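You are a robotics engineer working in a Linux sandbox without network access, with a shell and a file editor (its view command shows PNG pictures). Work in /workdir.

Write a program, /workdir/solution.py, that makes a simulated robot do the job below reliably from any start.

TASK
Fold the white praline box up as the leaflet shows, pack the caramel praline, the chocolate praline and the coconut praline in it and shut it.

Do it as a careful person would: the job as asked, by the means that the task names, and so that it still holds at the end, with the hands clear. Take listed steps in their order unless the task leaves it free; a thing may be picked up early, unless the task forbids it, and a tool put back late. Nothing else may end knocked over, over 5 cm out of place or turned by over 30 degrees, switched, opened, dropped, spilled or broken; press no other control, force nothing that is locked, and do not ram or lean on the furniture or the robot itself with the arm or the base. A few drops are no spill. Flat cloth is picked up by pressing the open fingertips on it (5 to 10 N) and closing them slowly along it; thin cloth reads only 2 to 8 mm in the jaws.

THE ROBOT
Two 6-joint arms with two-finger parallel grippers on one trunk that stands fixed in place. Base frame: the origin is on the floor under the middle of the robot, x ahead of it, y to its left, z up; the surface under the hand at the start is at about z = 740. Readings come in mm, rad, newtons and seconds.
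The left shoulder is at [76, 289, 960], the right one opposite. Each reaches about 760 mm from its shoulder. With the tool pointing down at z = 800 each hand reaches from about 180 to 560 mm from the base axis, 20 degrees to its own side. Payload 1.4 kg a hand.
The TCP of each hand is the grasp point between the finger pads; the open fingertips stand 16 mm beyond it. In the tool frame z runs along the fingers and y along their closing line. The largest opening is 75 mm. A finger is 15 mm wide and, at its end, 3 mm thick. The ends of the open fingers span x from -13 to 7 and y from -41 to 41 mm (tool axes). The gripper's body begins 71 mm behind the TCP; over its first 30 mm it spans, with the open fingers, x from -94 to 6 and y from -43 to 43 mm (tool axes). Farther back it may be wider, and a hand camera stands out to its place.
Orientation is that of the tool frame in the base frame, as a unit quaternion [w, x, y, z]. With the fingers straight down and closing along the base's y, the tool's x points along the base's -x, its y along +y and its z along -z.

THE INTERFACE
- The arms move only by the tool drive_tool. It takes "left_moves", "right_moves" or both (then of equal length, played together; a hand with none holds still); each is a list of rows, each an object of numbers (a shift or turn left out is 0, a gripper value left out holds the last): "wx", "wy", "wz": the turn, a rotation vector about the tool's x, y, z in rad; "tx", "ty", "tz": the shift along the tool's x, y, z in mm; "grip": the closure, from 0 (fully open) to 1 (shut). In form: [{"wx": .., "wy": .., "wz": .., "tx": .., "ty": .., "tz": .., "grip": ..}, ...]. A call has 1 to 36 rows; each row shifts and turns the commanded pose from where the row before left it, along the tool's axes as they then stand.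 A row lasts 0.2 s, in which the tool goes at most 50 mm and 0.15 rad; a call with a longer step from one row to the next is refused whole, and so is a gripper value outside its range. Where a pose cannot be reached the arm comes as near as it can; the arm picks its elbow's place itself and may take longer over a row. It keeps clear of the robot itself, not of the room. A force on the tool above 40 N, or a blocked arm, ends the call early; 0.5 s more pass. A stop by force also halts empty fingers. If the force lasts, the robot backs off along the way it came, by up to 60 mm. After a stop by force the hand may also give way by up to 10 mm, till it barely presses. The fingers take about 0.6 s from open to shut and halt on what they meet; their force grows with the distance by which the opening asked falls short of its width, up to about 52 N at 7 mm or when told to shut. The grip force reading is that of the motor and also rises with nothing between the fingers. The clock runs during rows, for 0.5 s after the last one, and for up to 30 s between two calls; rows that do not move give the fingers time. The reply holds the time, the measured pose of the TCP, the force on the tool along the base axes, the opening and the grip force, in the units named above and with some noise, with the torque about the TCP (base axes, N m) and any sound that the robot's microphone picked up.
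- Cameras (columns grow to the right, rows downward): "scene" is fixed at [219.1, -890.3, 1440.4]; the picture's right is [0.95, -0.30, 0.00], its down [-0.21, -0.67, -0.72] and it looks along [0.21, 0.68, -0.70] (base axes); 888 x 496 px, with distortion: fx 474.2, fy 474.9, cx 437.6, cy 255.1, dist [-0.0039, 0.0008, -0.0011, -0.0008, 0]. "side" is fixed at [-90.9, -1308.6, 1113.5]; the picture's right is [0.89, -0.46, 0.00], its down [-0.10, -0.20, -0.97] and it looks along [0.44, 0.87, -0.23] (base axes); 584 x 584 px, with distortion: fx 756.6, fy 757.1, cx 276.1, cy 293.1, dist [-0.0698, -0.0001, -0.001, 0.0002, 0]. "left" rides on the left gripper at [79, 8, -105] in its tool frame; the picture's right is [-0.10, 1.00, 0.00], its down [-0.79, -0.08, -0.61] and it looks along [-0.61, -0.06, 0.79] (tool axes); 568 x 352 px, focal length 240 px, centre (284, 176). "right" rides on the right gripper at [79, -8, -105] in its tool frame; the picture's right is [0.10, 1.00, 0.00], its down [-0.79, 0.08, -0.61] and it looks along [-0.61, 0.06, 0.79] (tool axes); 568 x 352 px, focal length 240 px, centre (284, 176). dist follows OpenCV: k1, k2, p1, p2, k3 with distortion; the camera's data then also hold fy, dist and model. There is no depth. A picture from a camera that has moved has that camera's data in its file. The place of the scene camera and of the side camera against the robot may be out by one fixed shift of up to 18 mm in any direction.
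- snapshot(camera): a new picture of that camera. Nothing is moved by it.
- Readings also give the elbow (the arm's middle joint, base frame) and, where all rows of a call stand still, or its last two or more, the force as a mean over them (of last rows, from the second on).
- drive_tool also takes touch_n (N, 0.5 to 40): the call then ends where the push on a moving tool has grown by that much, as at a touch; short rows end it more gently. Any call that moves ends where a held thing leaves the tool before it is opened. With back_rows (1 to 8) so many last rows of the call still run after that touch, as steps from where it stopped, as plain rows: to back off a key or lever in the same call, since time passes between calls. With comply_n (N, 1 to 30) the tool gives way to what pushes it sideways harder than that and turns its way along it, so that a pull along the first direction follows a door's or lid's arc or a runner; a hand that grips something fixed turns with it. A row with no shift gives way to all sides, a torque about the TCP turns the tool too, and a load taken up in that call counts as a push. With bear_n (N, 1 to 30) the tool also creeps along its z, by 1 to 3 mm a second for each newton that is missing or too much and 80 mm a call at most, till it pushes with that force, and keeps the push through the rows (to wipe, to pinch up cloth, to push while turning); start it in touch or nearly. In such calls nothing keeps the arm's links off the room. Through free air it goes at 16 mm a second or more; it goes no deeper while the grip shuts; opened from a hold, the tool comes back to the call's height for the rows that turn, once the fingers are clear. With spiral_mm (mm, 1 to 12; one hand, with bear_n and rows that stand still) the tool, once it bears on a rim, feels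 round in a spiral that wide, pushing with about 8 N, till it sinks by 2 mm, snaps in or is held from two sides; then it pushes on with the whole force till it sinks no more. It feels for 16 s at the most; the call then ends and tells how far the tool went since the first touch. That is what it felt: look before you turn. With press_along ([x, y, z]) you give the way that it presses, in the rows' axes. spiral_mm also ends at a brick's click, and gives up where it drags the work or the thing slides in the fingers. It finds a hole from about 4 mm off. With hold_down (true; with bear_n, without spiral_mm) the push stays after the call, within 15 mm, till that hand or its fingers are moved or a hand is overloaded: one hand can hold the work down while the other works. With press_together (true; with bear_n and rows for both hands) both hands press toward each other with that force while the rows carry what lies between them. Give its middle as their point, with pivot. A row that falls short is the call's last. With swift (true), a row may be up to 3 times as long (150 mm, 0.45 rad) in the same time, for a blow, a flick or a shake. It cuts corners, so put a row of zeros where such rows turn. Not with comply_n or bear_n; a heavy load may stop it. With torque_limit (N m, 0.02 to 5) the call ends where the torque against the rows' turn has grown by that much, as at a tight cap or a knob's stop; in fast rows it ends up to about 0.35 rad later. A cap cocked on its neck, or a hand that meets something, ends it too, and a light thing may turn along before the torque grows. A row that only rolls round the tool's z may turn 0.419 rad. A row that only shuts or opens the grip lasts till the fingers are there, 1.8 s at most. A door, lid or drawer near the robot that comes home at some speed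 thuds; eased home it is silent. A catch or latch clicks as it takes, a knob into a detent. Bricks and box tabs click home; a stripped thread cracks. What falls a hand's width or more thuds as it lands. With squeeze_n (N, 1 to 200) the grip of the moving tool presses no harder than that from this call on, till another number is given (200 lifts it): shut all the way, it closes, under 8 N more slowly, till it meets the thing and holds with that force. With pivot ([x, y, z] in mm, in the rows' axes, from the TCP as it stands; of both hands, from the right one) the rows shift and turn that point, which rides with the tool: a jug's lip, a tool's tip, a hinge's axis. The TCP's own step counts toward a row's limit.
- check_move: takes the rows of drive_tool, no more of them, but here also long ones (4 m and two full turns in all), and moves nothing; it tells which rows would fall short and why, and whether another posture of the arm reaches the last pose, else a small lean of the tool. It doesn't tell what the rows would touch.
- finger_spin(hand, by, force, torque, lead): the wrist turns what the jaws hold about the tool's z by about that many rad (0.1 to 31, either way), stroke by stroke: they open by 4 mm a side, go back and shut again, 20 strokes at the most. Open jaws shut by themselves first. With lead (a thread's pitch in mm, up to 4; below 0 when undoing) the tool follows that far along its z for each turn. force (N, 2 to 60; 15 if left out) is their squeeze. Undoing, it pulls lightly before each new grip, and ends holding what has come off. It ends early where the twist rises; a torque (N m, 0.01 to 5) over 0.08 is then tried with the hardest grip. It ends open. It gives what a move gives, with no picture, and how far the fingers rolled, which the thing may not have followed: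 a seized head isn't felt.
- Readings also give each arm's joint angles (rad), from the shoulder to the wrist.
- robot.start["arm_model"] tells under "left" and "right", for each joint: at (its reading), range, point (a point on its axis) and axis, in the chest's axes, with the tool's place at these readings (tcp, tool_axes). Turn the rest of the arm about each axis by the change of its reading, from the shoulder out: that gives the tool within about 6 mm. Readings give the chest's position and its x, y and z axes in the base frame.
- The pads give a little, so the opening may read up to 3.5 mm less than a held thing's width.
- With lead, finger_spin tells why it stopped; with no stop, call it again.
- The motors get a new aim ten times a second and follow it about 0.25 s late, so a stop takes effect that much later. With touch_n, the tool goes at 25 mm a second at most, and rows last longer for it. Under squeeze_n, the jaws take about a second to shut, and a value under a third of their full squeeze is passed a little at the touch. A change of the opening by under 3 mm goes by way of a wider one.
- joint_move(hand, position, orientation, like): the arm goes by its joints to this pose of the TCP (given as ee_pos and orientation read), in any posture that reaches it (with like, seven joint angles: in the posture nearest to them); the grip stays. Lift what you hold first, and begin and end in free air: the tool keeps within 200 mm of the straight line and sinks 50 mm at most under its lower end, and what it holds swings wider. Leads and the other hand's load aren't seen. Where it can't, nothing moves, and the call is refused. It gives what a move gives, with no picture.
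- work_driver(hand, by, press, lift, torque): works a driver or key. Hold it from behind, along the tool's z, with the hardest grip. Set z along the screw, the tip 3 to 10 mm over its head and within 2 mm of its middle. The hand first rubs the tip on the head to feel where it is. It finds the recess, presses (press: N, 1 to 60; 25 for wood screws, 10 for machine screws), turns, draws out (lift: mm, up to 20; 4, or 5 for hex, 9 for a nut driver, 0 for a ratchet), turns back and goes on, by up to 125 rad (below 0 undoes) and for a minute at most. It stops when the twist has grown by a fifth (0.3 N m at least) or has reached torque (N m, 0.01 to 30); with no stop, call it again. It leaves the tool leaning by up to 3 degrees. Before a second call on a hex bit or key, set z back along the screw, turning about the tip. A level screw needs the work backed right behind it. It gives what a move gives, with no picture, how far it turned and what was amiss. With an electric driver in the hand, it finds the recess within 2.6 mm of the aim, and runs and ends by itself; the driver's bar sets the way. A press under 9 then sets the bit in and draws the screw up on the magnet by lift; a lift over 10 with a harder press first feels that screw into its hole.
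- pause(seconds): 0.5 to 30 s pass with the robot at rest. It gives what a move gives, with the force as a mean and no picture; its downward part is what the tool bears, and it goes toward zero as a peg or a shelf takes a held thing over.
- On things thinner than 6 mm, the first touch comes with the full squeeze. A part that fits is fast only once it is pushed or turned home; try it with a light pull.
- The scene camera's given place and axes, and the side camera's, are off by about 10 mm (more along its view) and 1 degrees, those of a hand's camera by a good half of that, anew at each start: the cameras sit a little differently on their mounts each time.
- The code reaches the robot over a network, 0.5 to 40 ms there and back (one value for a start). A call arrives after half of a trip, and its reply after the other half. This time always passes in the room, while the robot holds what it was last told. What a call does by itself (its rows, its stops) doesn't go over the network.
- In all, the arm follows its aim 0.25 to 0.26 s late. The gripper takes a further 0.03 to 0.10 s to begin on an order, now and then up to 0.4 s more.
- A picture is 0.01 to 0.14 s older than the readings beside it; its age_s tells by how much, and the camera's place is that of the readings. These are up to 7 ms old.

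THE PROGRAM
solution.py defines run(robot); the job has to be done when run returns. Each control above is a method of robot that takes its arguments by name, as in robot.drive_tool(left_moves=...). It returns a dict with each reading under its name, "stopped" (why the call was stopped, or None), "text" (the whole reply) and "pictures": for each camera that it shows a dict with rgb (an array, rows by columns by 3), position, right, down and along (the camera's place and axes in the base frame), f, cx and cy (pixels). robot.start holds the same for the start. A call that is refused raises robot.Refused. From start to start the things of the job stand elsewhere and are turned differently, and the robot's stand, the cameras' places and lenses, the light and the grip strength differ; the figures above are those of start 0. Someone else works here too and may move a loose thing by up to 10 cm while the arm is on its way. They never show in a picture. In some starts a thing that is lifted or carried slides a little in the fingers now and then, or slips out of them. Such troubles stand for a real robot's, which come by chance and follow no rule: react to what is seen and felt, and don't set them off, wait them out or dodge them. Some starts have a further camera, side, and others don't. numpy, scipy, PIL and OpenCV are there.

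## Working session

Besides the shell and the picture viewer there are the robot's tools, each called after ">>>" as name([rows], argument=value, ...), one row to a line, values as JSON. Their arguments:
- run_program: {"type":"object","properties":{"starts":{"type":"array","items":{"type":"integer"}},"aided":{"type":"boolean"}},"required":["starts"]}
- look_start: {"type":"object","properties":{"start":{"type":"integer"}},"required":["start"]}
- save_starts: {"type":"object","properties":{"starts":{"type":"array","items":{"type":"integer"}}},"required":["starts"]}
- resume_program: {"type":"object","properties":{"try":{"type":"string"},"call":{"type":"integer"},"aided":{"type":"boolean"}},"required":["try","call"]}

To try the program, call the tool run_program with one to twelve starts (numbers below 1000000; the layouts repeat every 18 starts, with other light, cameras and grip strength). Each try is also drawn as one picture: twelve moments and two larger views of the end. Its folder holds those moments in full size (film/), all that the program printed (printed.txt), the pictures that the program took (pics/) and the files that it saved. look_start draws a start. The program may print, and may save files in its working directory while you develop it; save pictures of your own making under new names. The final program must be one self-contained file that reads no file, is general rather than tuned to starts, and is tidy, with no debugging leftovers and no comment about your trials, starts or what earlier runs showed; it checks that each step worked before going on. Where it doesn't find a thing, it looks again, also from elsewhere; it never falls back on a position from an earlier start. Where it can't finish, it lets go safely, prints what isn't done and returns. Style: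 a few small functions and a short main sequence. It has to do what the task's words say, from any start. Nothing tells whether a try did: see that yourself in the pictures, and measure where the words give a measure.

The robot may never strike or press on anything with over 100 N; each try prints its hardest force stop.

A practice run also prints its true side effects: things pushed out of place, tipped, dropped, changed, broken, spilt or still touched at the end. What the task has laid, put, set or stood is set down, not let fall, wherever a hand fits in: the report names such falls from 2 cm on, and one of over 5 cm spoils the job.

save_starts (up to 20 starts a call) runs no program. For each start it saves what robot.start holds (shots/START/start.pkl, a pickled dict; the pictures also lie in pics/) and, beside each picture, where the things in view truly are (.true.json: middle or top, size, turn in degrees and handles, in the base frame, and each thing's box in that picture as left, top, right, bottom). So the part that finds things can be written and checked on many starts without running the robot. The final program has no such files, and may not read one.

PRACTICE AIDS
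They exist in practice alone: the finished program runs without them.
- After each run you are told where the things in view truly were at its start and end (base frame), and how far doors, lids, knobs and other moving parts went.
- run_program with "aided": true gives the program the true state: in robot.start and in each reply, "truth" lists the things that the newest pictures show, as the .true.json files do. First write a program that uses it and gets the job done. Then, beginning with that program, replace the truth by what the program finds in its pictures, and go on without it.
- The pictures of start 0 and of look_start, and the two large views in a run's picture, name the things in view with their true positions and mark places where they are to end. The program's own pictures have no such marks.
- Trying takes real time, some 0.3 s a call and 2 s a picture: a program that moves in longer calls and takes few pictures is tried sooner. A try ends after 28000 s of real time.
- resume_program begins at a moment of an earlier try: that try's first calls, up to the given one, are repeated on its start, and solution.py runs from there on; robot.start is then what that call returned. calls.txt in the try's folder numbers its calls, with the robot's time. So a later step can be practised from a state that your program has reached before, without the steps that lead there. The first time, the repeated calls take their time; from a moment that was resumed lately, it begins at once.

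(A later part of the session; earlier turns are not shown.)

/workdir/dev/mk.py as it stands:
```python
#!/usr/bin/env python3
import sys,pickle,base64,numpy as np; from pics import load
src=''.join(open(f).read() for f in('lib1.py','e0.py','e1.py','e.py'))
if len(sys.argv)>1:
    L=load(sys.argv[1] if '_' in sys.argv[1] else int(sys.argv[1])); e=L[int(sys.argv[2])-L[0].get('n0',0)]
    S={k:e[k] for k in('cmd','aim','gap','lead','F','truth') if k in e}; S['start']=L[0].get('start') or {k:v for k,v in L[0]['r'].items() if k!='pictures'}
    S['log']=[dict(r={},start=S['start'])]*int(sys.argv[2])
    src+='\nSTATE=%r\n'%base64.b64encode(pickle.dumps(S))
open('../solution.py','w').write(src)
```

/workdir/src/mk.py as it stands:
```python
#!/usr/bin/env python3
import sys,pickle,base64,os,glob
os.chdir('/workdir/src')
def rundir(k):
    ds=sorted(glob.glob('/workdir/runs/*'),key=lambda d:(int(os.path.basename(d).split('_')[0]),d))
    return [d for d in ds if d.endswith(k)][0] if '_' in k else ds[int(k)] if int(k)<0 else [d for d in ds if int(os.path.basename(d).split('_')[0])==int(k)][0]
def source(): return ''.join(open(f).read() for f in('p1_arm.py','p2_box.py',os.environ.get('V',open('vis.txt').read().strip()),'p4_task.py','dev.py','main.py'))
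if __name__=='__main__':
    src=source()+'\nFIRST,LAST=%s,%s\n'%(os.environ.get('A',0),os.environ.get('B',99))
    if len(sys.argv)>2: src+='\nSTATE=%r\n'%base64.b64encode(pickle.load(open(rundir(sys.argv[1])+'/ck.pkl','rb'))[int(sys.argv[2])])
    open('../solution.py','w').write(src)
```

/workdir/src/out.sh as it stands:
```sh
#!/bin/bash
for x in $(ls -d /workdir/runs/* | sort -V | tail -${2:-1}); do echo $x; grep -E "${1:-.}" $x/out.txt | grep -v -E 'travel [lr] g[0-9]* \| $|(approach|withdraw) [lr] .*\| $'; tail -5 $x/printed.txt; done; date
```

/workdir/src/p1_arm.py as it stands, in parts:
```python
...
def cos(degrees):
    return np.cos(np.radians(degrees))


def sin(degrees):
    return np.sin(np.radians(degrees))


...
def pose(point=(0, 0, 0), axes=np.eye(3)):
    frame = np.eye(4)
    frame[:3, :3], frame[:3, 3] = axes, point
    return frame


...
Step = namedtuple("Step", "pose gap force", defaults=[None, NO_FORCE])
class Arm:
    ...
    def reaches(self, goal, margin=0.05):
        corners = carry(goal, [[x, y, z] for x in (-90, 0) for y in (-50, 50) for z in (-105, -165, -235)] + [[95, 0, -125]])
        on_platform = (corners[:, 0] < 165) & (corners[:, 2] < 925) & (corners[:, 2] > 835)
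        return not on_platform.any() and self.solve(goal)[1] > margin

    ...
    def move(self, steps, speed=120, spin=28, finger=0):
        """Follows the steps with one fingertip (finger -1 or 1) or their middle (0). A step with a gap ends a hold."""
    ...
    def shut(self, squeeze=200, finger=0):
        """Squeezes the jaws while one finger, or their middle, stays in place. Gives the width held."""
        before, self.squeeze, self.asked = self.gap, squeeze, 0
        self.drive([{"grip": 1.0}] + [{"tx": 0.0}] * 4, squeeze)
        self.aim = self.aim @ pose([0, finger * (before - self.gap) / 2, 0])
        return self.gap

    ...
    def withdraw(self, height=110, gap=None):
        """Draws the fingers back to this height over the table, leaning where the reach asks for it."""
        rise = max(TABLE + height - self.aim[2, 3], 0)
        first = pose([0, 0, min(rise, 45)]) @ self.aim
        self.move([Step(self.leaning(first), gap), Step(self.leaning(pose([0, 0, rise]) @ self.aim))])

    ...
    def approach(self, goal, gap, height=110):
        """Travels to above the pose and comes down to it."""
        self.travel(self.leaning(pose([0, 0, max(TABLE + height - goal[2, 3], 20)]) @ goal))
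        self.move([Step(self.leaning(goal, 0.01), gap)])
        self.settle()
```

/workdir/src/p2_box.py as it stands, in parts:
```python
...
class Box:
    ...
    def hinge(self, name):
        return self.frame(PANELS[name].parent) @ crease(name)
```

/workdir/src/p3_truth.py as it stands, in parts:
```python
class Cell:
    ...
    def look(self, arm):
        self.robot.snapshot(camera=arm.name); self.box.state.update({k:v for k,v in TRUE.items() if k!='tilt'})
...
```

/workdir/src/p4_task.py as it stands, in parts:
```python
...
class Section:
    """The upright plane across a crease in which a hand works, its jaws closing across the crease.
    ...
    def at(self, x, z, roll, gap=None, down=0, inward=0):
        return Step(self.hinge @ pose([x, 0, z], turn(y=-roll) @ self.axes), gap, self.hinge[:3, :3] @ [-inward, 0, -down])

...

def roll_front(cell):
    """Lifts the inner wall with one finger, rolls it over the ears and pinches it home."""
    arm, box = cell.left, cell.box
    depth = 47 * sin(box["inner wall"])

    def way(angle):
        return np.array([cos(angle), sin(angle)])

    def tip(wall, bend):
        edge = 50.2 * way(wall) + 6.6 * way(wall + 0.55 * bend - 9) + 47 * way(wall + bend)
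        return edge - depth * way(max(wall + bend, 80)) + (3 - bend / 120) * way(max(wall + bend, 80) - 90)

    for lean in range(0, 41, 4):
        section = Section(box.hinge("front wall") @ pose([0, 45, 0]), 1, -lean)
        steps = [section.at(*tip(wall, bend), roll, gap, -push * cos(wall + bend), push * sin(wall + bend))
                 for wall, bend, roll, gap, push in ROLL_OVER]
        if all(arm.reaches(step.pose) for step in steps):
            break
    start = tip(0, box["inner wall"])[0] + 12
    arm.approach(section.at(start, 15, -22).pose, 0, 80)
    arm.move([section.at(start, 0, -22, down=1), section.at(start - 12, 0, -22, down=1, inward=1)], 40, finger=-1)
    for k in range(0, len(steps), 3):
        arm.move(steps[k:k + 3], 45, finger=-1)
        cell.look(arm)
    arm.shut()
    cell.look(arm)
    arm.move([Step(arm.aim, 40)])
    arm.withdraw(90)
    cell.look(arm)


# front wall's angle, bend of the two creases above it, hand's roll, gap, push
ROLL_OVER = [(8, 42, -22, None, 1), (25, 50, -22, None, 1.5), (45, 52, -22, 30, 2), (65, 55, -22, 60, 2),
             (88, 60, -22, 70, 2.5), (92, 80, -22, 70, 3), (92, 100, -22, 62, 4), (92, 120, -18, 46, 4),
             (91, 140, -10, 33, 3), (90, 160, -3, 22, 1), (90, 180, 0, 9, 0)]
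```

View /workdir/view/a.png

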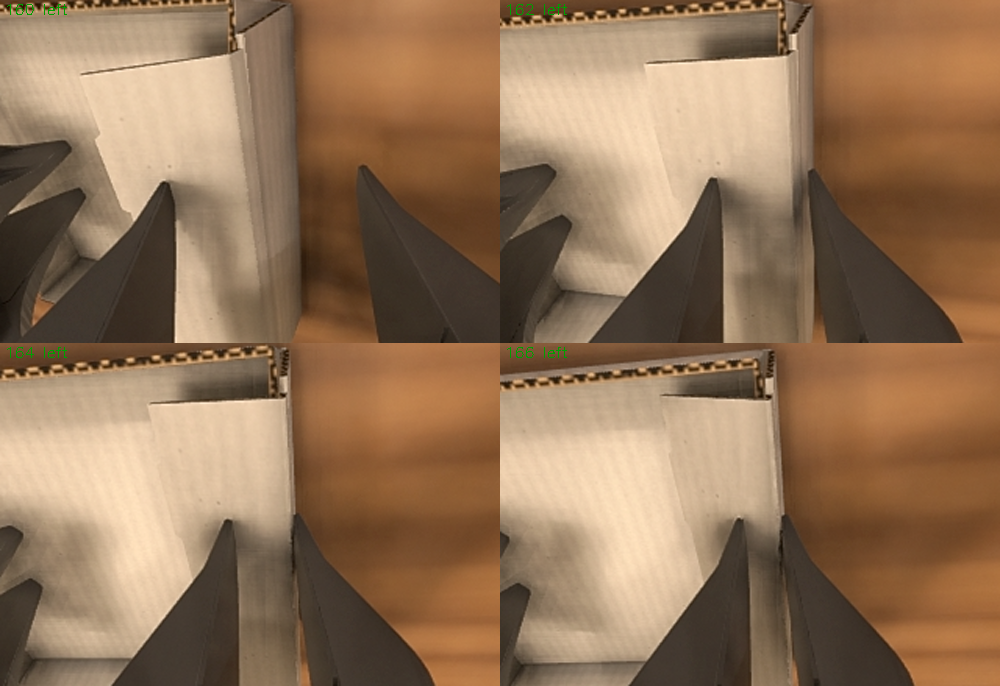

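```bash
cd /workdir/src && python3 - <<'E'
s=open('p4_task.py').read()
a=s.index('def roll_front')
s=s[:a]+'''def roll_front(cell):
    """Lifts the inner wall with one finger, rolls it over the ears and pinches it home."""
    arm, box = cell.left, cell.box
    wall, bend = box["front wall"], box["wall top"] + box["inner wall"]

    def way(angle):
        return np.array([cos(angle), sin(angle)])

    def tip(wall, bend, off=0):
        edge, face = 50.2 * way(wall) + 6.6 * way(wall + bend / 6) + 47 * way(wall + bend), max(wall + bend, 80)
        return edge - 9 * way(face) + (off + 3 - bend / 100) * way(face - 90)

    for lean in range(0, 41, 4):
        section = Section(box.hinge("front wall") @ pose([0, 45, 0]), 1, -lean)
        steps = [section.at(*tip(up, max(over, bend)), roll, gap, down, inward)
                 for up, over, roll, gap, down, inward in ROLL_OVER if up > wall + 5]
        steps += [section.at(-24, 3, -4, 30, 11), section.at(-9, 3, -1, 10, 4)]
        if all(arm.reaches(step.pose) for step in steps):
            break
    arm.approach(section.at(*tip(wall, bend, 14) + [0, 20], -22).pose, 0, 115)
    arm.move([section.at(*tip(wall, bend, off), -22) for off in (14, 0)], 40, finger=-1)
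    for part in steps[:-5], steps[-5:-4], steps[-4:-3], steps[-3:-2], steps[-2:-1], steps[-1:]:
        arm.move(part, 40, finger=-1)
    cell.look(arm)
    arm.shut()
    cell.look(arm)
    arm.move([Step(arm.aim, 40)])
    arm.withdraw(90)
    cell.look(arm)


# front wall's angle, inner wall's bend against it, hand's roll, gap, force down and inward
ROLL_OVER = [(8, 42, -22, None, -0.5, 1), (25, 50, -22, None, -0.5, 1.5), (45, 52, -22, 30, 0, 2), (65, 55, -22, 60, 1, 2),
             (88, 60, -22, 70, 2, 2), (92, 80, -22, 70, 4.5, 1.5), (92, 100, -20, 66, 6, 1), (92, 120, -16, 54, 8, 1),
             (92, 138, -10, 40, 11, 1)]
'''
open('p4_task.py','w').write(s)
E
A=6 ./mk.py 35 150; python3 fake.py | tail -2
```

```text
== ck 170 end t=27 cpu 1
clearance {0: (51, 166, array([  6., -55., -90.]), array([-94.,  55., -90.]))}
```

>>> resume_program(try="035_start13", call=150, aided=true)

```text
start 13: the program ran to its end; ended at 382 s after 20 calls; force stops 0; side effects: none; picture: runs/036_start13/film.png
truly, at the start (base frame, mm): white praline box middle [404.0, -51.0, 741.0], turned 179.0 degrees; caramel praline middle [478.0, 294.0, 758.0], turned -86.0 degrees; white praline box inside top [404.0, -53.0, 743.0], turned 179.0 degrees; chocolate praline middle [398.0, 289.0, 758.0], turned -46.0 degrees; coconut praline middle [318.0, 283.0, 758.0], turned -6.0 degrees; white praline box right side middle [283.0, -50.0, 741.0], turned to 0.0 degrees (shut 90.0, open 0.0); praline board middle [398.0, 289.0, 745.0], turned 94.0 degrees; white praline box right front ear middle [284.0, 78.0, 741.0], turned to -0.0 degrees (shut 90.0, open 0.0); white praline box right back ear middle [281.0, -176.0, 741.0], turned to 0.0 degrees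 (shut 90.0, open 0.0); white praline box inner wall middle [406.0, 132.0, 741.0], turned to 0.0 degrees (shut 90.0, open 0.0); white praline box front wall middle [405.0, 76.0, 741.0], turned to -0.0 degrees (shut 90.0, open 0.0); white praline box wall top middle [406.0, 104.0, 741.0], turned to -0.0 degrees (shut 90.0, open 0.0); white praline box back wall middle [403.0, -178.0, 741.0], turned to -0.0 degrees (shut 90.0, open 0.0); white praline box left side middle [526.0, -52.0, 741.0], turned to 0.0 degrees (shut 90.0, open 0.0); white praline box right lid wing middle [290.0, -301.0, 741.0], turned to 0.0 degrees (shut 90.0, open 0.0); white praline box left front ear middle [527.0, 75.0, 741.0], turned to -0.0 degrees (shut 90.0, open 0.0)
truly, at the end (base frame, mm): white praline box middle [406.0, -194.0, 741.0], turned 179.0 degrees; caramel praline middle [478.0, 294.0, 758.0], turned -86.0 degrees; white praline box inside top [406.0, -196.0, 743.0], turned 179.0 degrees; chocolate praline middle [398.0, 289.0, 758.0], turned -46.0 degrees; coconut praline middle [318.0, 283.0, 758.0], turned -6.0 degrees; white praline box inner wall middle [409.0, -73.0, 806.0], turned to 66.4 degrees (shut 90.0, open 0.0); white praline box right front ear middle [336.0, -93.0, 772.0], turned to 87.8 degrees (shut 90.0, open 0.0); white praline box wall top middle [409.0, -59.0, 783.0], turned to 11.0 degrees (shut 90.0, open 0.0); white praline box front wall middle [409.0, -76.0, 761.0], turned to 50.8 degrees (shut 90.0, open 0.0); white praline box right back ear middle [330.0, -292.0, 772.0], turned to 87.4 degrees (shut 90.0, open 0.0); white praline box left back ear middle [473.0, -295.0, 767.0], turned to 87.3 degrees (shut 90.0, open 0.0); white praline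 box back wall middle [403.0, -321.0, 742.0], turned to 0.2 degrees (shut 90.0, open 0.0); white praline box right side middle [305.0, -192.0, 766.0], turned to 78.0 degrees (shut 90.0, open 0.0); white praline box left front ear middle [476.0, -96.0, 767.0], turned to 87.6 degrees (shut 90.0, open 0.0); white praline box left side middle [503.0, -196.0, 767.0], turned to 89.4 degrees (shut 90.0, open 0.0); white praline box lid middle [400.0, -442.0, 742.0], turned to -0.2 degrees (shut 90.0, open 0.0)
truly, parts that move: white praline box right side turns from 90 (shut) to 0 (open) degrees: 0 at the start, 0 to 85.7 on the way, 78 at the end; white praline box right front ear turns from 90 (shut) to 0 (open) degrees: -0 at the start, -0 to 92.2 on the way, 87.8 at the end; white praline box right back ear turns from 90 (shut) to 0 (open) degrees: 0 at the start, 0 to 87.7 on the way, 87.4 at the end; white praline box inner wall turns from 90 (shut) to 0 (open) degrees: 0 at the start, 0 to 119.6 on the way, 66.4 at the end; white praline box front wall turns from 90 (shut) to 0 (open) degrees: -0 at the start, -0.3 to 90.6 on the way, 50.8 at the end; white praline box wall top turns from 90 (shut) to 0 (open) degrees: -0 at the start, -0.7 to 28.7 on the way, 11 at the end; white praline box back wall turns from 90 (shut) to 0 (open) degrees: -0 at the start, -0.1 to 0.2 on the way, 0.2 at the end; white praline box left side turns from 90 (shut) to 0 (open) degrees: 0 at the start, 0 to 90.6 on the way, 89.4 at the end
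```

```bash
cd /workdir/src && ./out.sh
```

```text
/workdir/runs/036_start13
153 hold_down r e 1,3,2 F -2,1,23 g37 | 
156 roll_fron l e 0,0,0 F 2,0,0 g0 | 
157 roll_fron l e -2,0,-1 F 4,2,6 g70 | NF92 FF90 FW90 WT14 IW66
158 roll_fron l e -1,1,2 F 5,4,7 g66 | NS79 WT12 IW82
159 roll_fron l e -4,1,8 F 1,0,10 g54 | NS80 NF91 FF91 FW91 WT10 IW92
160 roll_fron l e -9,1,11 F 7,5,14 g41 | NS81 FF90 FW90 IW100
161 roll_fron l e -7,1,30 F 2,0,20 g33 | NS82 NF90 WT12 IW112
162 roll_fron l e -10,0,29 F 8,5,13 g27 | NS83 WT17 IW116
164 roll_fron/shut l e -6,0,28 F 12,7,13 g19/50 | NS85 WT29 IW119
166 roll_fron l e -11,-1,8 F 7,6,3 g40 | NS86 WT22 IW120
167 roll_fron/withdraw l e -4,-6,-1 F -11,-10,1 g40 | 406,-195 NS78 FS89 NF88 FF88 NB87 FW51 WT11 IW67
169 release r e 3,1,4 F -1,2,7 g37 | IW66
== ck 170 stage 6 done t=382 cpu 1
== ck 170 end t=382 cpu 1
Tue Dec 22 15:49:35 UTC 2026
```

```bash
cd /workdir/src && python3 - <<'E'
s=open('p4_task.py').read()
s=s.replace("steps += [section.at(-24, 3, -4, 30, 11), section.at(-9, 3, -1, 10, 4)]","steps += [section.at(*pinch) for pinch in PINCH_HOME]")
s=s.replace('''(92, 80, -22, 70, 4.5, 1.5), (92, 100, -20, 66, 6, 1), (92, 120, -16, 54, 8, 1),
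             (92, 138, -10, 40, 11, 1)]''','''(92, 80, -26, 70, 4.5, 1.5), (91, 100, -31, 66, 8, 0), (90, 112, -37, 52, 11, 0)]
# the inner fingertip's place, hand's roll, gap, force down
PINCH_HOME = [(-32, 31, -29, 39, 9), (-25, 19, -15, 27, 7), (-18, 14, -6, 19, 5), (-8, 12, 0, 8, 3)]''')
s=s.replace("for part in steps[:-5], steps[-5:-4],","for part in steps[:-4],")
open('p4_task.py','w').write(s)
E
A=6 ./mk.py 35 150; python3 fake.py | tail -2
```

```text
== ck 169 end t=27 cpu 1
clearance {0: (49, 165, array([  6., -55., -90.]), array([-94.,  55., -90.]))}
```

>>> resume_program(try="035_start13", call=150, aided=true)

```text
start 13: the program ran to its end; ended at 381 s after 19 calls; force stops 0; side effects: none; picture: runs/037_start13/film.png
truly, at the start (base frame, mm): white praline box middle [404.0, -51.0, 741.0], turned 179.0 degrees; caramel praline middle [478.0, 294.0, 758.0], turned -86.0 degrees; white praline box inside top [404.0, -53.0, 743.0], turned 179.0 degrees; chocolate praline middle [398.0, 289.0, 758.0], turned -46.0 degrees; coconut praline middle [318.0, 283.0, 758.0], turned -6.0 degrees; white praline box right side middle [283.0, -50.0, 741.0], turned to 0.0 degrees (shut 90.0, open 0.0); praline board middle [398.0, 289.0, 745.0], turned 94.0 degrees; white praline box right front ear middle [284.0, 78.0, 741.0], turned to -0.0 degrees (shut 90.0, open 0.0); white praline box right back ear middle [281.0, -176.0, 741.0], turned to 0.0 degrees (shut 90.0, open 0.0); white praline box inner wall middle [406.0, 132.0, 741.0], turned to 0.0 degrees (shut 90.0, open 0.0); white praline box front wall middle [405.0, 76.0, 741.0], turned to -0.0 degrees (shut 90.0, open 0.0); white praline box wall top middle [406.0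, 104.0, 741.0], turned to -0.0 degrees (shut 90.0, open 0.0); white praline box back wall middle [403.0, -178.0, 741.0], turned to -0.0 degrees (shut 90.0, open 0.0); white praline box left side middle [526.0, -52.0, 741.0], turned to 0.0 degrees (shut 90.0, open 0.0); white praline box right lid wing middle [290.0, -301.0, 741.0], turned to 0.0 degrees (shut 90.0, open 0.0); white praline box left front ear middle [527.0, 75.0, 741.0], turned to -0.0 degrees (shut 90.0, open 0.0)
truly, at the end (base frame, mm): white praline box middle [405.0, -196.0, 741.0], turned 179.0 degrees; caramel praline middle [478.0, 294.0, 758.0], turned -86.0 degrees; white praline box inside top [405.0, -198.0, 743.0], turned 179.0 degrees; chocolate praline middle [398.0, 289.0, 758.0], turned -46.0 degrees; coconut praline middle [318.0, 283.0, 758.0], turned -6.0 degrees; white praline box inner wall middle [407.0, -74.0, 806.0], turned to 65.1 degrees (shut 90.0, open 0.0); white praline box right front ear middle [334.0, -95.0, 772.0], turned to 87.5 degrees (shut 90.0, open 0.0); white praline box wall top middle [408.0, -61.0, 783.0], turned to 11.0 degrees (shut 90.0, open 0.0); white praline box front wall middle [407.0, -78.0, 761.0], turned to 50.5 degrees (shut 90.0, open 0.0); white praline box right back ear middle [330.0, -294.0, 772.0], turned to 87.4 degrees (shut 90.0, open 0.0); white praline box left back ear middle [473.0, -297.0, 767.0], turned to 87.3 degrees (shut 90.0, open 0.0); white praline box back wall middle [403.0, -323.0, 742.0], turned to 0.3 degrees (shut 90.0, open 0.0); white praline box right side middle [304.0, -194.0, 766.0], turned to 78.0 degrees (shut 90.0, open 0.0); white praline box left front ear middle [474.0, -98.0, 767.0], turned to 87.6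 degrees (shut 90.0, open 0.0); white praline box left side middle [502.0, -198.0, 767.0], turned to 89.5 degrees (shut 90.0, open 0.0); white praline box lid middle [401.0, -444.0, 742.0], turned to -0.3 degrees (shut 90.0, open 0.0)
truly, parts that move: white praline box right side turns from 90 (shut) to 0 (open) degrees: 0 at the start, 0 to 85.3 on the way, 78 at the end; white praline box right front ear turns from 90 (shut) to 0 (open) degrees: -0 at the start, -0 to 90.9 on the way, 87.5 at the end; white praline box right back ear turns from 90 (shut) to 0 (open) degrees: 0 at the start, 0 to 87.5 on the way, 87.4 at the end; white praline box inner wall turns from 90 (shut) to 0 (open) degrees: 0 at the start, 0 to 118.9 on the way, 65.1 at the end; white praline box front wall turns from 90 (shut) to 0 (open) degrees: -0 at the start, -0.1 to 90.5 on the way, 50.5 at the end; white praline box wall top turns from 90 (shut) to 0 (open) degrees: -0 at the start, -0.4 to 29.2 on the way, 11 at the end; white praline box back wall turns from 90 (shut) to 0 (open) degrees: -0 at the start, -0 to 0.3 on the way, 0.3 at the end; white praline box left side turns from 90 (shut) to 0 (open) degrees: 0 at the start, 0 to 89.8 on the way, 89.5 at the end
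```

```bash
cd /workdir/src && ./out.sh
```

```text
/workdir/runs/037_start13
153 hold_down r e 0,4,2 F -2,2,23 g36 | 
156 roll_fron l e 0,0,0 F 3,4,1 g0 | 
157 roll_fron l e -3,1,2 F -1,-3,12 g53 | NS79 NF91 FF90 FW90 WT9 IW91
158 roll_fron l e -2,0,12 F 8,5,16 g40 | NS80 IW99
159 roll_fron l e -4,0,19 F 9,6,14 g32 | NS81 NF90 WT10 IW108
160 roll_fron l e -6,-1,22 F 10,8,12 g28 | NS82 WT14 IW112
161 roll_fron l e -9,-1,21 F 10,8,9 g24 | NS84 WT20 IW115
163 roll_fron/shut l e -6,-1,22 F 6,5,9 g18/41 | NS85 WT29 IW119
165 roll_fron l e -12,-1,11 F 6,5,2 g40 | FW89 WT22 IW115
166 roll_fron/withdraw l e 1,3,-8 F 3,3,-2 g40 | NS78 NF88 FF88 FW50 WT11 IW66
168 release r e -1,2,4 F -1,-2,6 g36 | NB87 IW65
== ck 169 stage 6 done t=381 cpu 1
== ck 169 end t=381 cpu 1
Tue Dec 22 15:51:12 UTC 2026
```

```bash
cd /workdir/src && wc -l *.py && cat p1_arm.py
```

```text
   55 dev.py
   45 fake.py
   10 main.py
   13 main_seq.py
   11 mk.py
  263 p1_arm.py
   57 p2_box.py
   11 p3_truth.py
  225 p4_task.py
   23 pics.py
  713 total
"""Folds the praline box, packs the three pralines and shuts it.

Units are mm, degrees and newtons. A hand's pose is that of the point between its fingertips.
"""
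from collections import namedtuple

import cv2
import numpy as np
from numpy.linalg import inv, norm
from scipy.optimize import least_squares
from scipy.spatial.transform import Rotation

TABLE = 740.0
DOWN = np.diag([1.0, -1.0, -1.0])


class Failed(Exception):
    """A step of the job could not be done."""


class Stopped(Failed):
    """An arm's move ended early."""


# ---------------------------------------------------------------- geometry

def cos(degrees):
    return np.cos(np.radians(degrees))


def sin(degrees):
    return np.sin(np.radians(degrees))


def rotation(vector):
    return cv2.Rodrigues(np.array(vector, float))[0]


def rotvec(matrix):
    return Rotation.from_matrix(matrix).as_rotvec()


def turn(x=0, y=0, z=0):
    return rotation(np.radians([x, y, z]))


def pose(point=(0, 0, 0), axes=np.eye(3)):
    frame = np.eye(4)
    frame[:3, :3], frame[:3, 3] = axes, point
    return frame


def carry(frame, points):
    return np.asarray(points, float) @ frame[:3, :3].T + frame[:3, 3]


def apart(a, b):
    """The shift and the rotation vector from pose a to pose b, in a's axes."""
    change = inv(a) @ b
    return change[:3, 3], rotvec(change[:3, :3])


def blend(a, b, share):
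    shift, twist = apart(a, b)
    return a @ pose(shift * share, rotation(twist * share))


# ---------------------------------------------------------------- arms

JOINTS = [0, 1, 3, 4, 5, 6]
FINGERTIP = pose([0, 0, 16])
SERVO = np.array([78, 78, 78, 13, 13, 13.0])             # N m/rad
FLEX = np.radians([0.05, 0.05, 0.12, 0.6, 0.6, 0.6])     # rad/(N m), not in the readings
LAG = np.array([6.5, 14, 12, 11, 19, 11]) / 1000         # rad lost to friction
NO_FORCE = np.zeros(3)

Step = namedtuple("Step", "pose gap force", defaults=[None, NO_FORCE])


class Arm:
    """One soft arm, commanded in true fingertip poses and pushing forces."""

    def __init__(self, robot, name):
        self.robot, self.name, self.reply = robot, name, robot.start
        model = robot.start["arm_model"][name]
        chest = pose(robot.start["chest position"], np.transpose(robot.start["chest axes"]))
        self.zero, self.limits = np.array(model["at"])[JOINTS], np.array(model["range"])[JOINTS]
        self.points = carry(chest, model["point"])[JOINTS]
        self.axes = [chest[:3, :3] @ axis / norm(axis) for axis in np.array(model["axis"])[JOINTS]]
        self.tool = chest @ pose(model["tcp"], rotation(rotvec(np.transpose(model["tool_axes"])))) @ FINGERTIP
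        self.base, self.offsets = np.eye(4), np.zeros(6)
        self.command = self.chain(self.joints())[0]
        self.gap, self.asked, self.squeeze = self.opening(), self.opening(), None
        self.aim, self.force, self.lead = self.command, NO_FORCE, np.zeros(6)

    def joints(self):
        return np.array(self.reply[self.name + "_joint angles"])[JOINTS]

    def opening(self):
        return self.reply[self.name + "_opening"]

    def chain(self, joints):
        """The hand's pose, and a point and the axis of each joint."""
        frame, points, axes = np.eye(4), [], []
        for point, axis, angle in zip(self.points, self.axes, joints - self.zero):
            points.append(carry(frame, point))
            axes.append(frame[:3, :3] @ axis)
            spin = rotation(axis * angle)
            frame = frame @ pose(point - spin @ point, spin)
        return frame @ self.tool, np.array(points), np.array(axes)

    def solve(self, goal, joints=None):
        """True joint angles for a true pose, and how far they are from their limits (below 0: no reach)."""
        goal, joints = inv(self.base) @ goal, np.array(self.zero if joints is None else joints)
        for _ in range(40):
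            hand, points, axes = self.chain(joints)
            error = np.r_[(goal[:3, 3] - hand[:3, 3]) / 300, rotvec(goal[:3, :3] @ hand[:3, :3].T)]
            if abs(error).max() < 2e-4:
                joints[5] = (joints[5] + np.pi) % (2 * np.pi) - np.pi
                return joints, min(*(joints - self.limits[:, 0]), *(self.limits[:, 1] - joints), joints[2] - 0.25)
            slope = np.hstack([np.cross(axes, hand[:3, 3] - points) / 300, axes])
            change = np.linalg.solve(slope @ slope.T + 1e-4 * np.eye(6), slope @ error)
            joints += change * min(1, 0.4 / abs(change).max())
            joints[2] = np.clip(joints[2], 0.25, 3.1)
        return joints, -1

    def reaches(self, goal, margin=0.05):
        corners = carry(goal, [[x, y, z] for x in (-90, 0) for y in (-50, 50) for z in (-105, -165, -235)] + [[95, 0, -125]])
        on_platform = (corners[:, 0] < 165) & (corners[:, 2] < 925) & (corners[:, 2] > 835)
        return not on_platform.any() and self.solve(goal)[1] > margin

    def sag(self, joints):
        """How far the arm's weight bends each joint beyond its reading."""
        hand, points, axes = self.chain(joints)
        centres = [*(points[1:4] + points[2:5]) / 2, points[4], carry(hand, [-37, 0, -145])]
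        torque = np.zeros(6)
        for count, (centre, kg) in enumerate(zip(centres, (1.47, 0.98, 0.47, 0.4, 0.95)), 2):
            torque[:count] -= np.cross(axes[:count], centre - points[:count])[:, 2] * kg * 0.00981
        return FLEX * torque

    def now(self):
        joints = self.joints()
        return self.base @ self.chain(joints + self.offsets + self.sag(joints))[0]

    def order(self, joints, force=NO_FORCE, side=0.0):
        """The pose to command so that the joints come to these true angles while the hand pushes."""
        hand, points, axes = self.chain(joints)
        torque = np.cross(axes, carry(hand, [0, side, 0]) - points) @ force / 1000
        return self.chain(joints - self.offsets - self.sag(joints) + self.lead + torque * (1 / SERVO + FLEX / 2))[0]

    def travel(self, goal, gap=None):
        """Goes through free air by the joints."""
        joints, margin = self.solve(goal)
        if margin < 0:
            raise Failed(f"the {self.name} hand cannot reach {goal[:3, 3].round()}")
        self.lead = np.clip(joints - self.offsets - self.sag(joints) - self.joints(), -LAG, LAG)
        command = self.order(joints)
        tcp = command @ inv(FINGERTIP)
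        try:
            self.reply = self.robot.joint_move(
                hand=self.name, position=tcp[:3, 3].tolist(), like=np.insert(joints, 2, 0).tolist(),
                orientation=np.roll(Rotation.from_matrix(tcp[:3, :3]).as_quat(), 1).tolist())
            self.command, self.aim, self.force = command, goal, NO_FORCE
        except self.robot.Refused:
            way = np.linspace(self.solve(self.aim, self.joints())[0], joints, 8)
            self.move([Step(self.base @ self.chain(angles)[0]) for angles in way], 200, 38)
        if gap is not None and abs(gap - self.gap) > 3:
            self.move([Step(goal, gap)])
        self.settle()

    def settle(self):
        """In free air: takes the pose where friction has left the arm as the start of the next move."""
        wanted = self.solve(self.aim, self.joints())[0]
        self.aim = self.now()
        self.lead += wanted - self.solve(self.aim, wanted)[0]

    def move(self, steps, speed=120, spin=28, finger=0):
        """Follows the steps with one fingertip (finger -1 or 1) or their middle (0). A step with a gap ends a hold."""
        last = Step(self.aim @ pose([0, finger * self.gap / 2, 0]), self.gap, self.force)
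        joints, plan = self.solve(self.aim, self.joints())[0], []
        for step in steps:
            jaws_move = step.gap is not None
            step = step if jaws_move else step._replace(gap=last.gap)
            shift, twist = apart(last.pose, step.pose)
            seconds = max(norm(shift) / speed, np.degrees(norm(twist)) / spin,
                          abs(step.gap - last.gap) / (2 * speed), norm(step.force - last.force) / 20)
            for share in np.linspace(0, 1, int(seconds / 0.2 + 2))[1:]:
                gap = last.gap + (step.gap - last.gap) * share
                aim = blend(last.pose, step.pose, share) @ pose([0, -finger * gap / 2, 0])
                before, (joints, margin) = joints, self.solve(aim, joints)
                if margin < 0:
                    raise Failed(f"the {self.name} hand cannot reach {aim[:3, 3].round()}")
                plan.append((aim, joints, joints - before, gap, last.force + (step.force - last.force) * share,
                             jaws_move and not 0 < (1 - share) * abs(step.gap - last.gap) <= 3.1))
            last = step
        rows, squeeze = [], self.squeeze
        for self.aim, joints, change, self.gap, self.force, jaws_move in plan:
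            self.lead = np.clip(self.lead + 5 * change, -LAG, LAG)
            rows += self.rows_to(self.order(joints, self.force, finger * self.gap / 2))
            if jaws_move and abs(self.gap - self.asked) > 3.1:
                self.asked, self.squeeze = np.clip(self.gap, 0, 75), None
                rows[-1]["grip"] = float(1 - self.asked / 75)
        self.drive(rows, squeeze)

    def rows_to(self, command):
        start, end, self.command = self.command @ inv(FINGERTIP), command @ inv(FINGERTIP), command
        shift, twist = apart(start, end)
        way = [blend(start, end, share) for share in np.linspace(0, 1, int(max(norm(shift) / 48, norm(twist) / 0.14)) + 2)]
        return [dict(zip(("tx", "ty", "tz", "wx", "wy", "wz"), np.ravel(apart(a, b)).tolist())) for a, b in zip(way, way[1:])]

    def drive(self, rows, squeeze):
        for first in range(0, len(rows), 36):
            self.reply = self.robot.drive_tool(**{self.name + "_moves": rows[first:first + 36]}, squeeze_n=squeeze or 200)
            if self.reply["stopped"] or "out of reach" in self.reply["text"]:
                self.command, self.aim, self.gap = self.chain(self.joints())[0], self.now(), self.opening()
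                self.force, self.lead = NO_FORCE, np.zeros(6)
                if "left the tool" in self.reply["text"]:
                    return
                raise Stopped(f"the {self.name} arm was stopped: {self.reply['stopped'] or 'out of reach'}")
        if self.squeeze:
            self.gap = self.opening()

    def shut(self, squeeze=200, finger=0):
        """Squeezes the jaws while one finger, or their middle, stays in place. Gives the width held."""
        before, self.squeeze, self.asked = self.gap, squeeze, 0
        self.drive([{"grip": 1.0}] + [{"tx": 0.0}] * 4, squeeze)
        self.aim = self.aim @ pose([0, finger * (before - self.gap) / 2, 0])
        return self.gap

    def wait(self, seconds):
        self.reply = self.robot.pause(seconds=float(np.clip(seconds, 0.5, 30)))

    def withdraw(self, height=110, gap=None):
        """Draws the fingers back to this height over the table, leaning where the reach asks for it."""
        rise = max(TABLE + height - self.aim[2, 3], 0)
        first = pose([0, 0, min(rise, 45)]) @ self.aim
        self.move([Step(self.leaning(first), gap), Step(self.leaning(pose([0, 0, rise]) @ self.aim))])

    def leaning(self, goal, margin=0.05):
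        """The pose itself, or else the least lean of it toward the shoulder that is in reach."""
        out = goal[:2, 3] - self.points[0, :2]
        for lean in range(0, 50, 4):
            leant = pose(goal[:3, 3], turn(*np.array([out[1], -out[0]]) * lean / norm(out)) @ goal[:3, :3])
            if self.solve(leant)[1] > margin:
                return leant
        raise Failed(f"the {self.name} hand cannot reach {goal[:3, 3].round()}")

    def axes_for(self, points, heading, freedom):
        """Hand axes that reach all the points, as upright and as near to the heading as may be."""
        out = np.mean(points, 0)[:2] - self.points[0, :2]
        trials = [(lean, swing) for lean in range(0, 45, 4) for swing in range(-freedom, freedom + 1, 10)]
        for lean, swing in sorted(trials, key=lambda trial: 2 * trial[0] + abs(trial[1])):
            axes = turn(*np.array([out[1], -out[0]]) * lean / norm(out)) @ turn(z=heading + swing) @ DOWN
            if all(self.reaches(pose(point, axes), 0.12) for point in points):
                return axes
        raise Failed(f"the {self.name} hand cannot reach {np.round(points[0])}")

    def approach(self, goal, gap, height=110):
        """Travels to above the pose and comes down to it."""
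        self.travel(self.leaning(pose([0, 0, max(TABLE + height - goal[2, 3], 20)]) @ goal))
        self.move([Step(self.leaning(goal, 0.01), gap)])
        self.settle()
```

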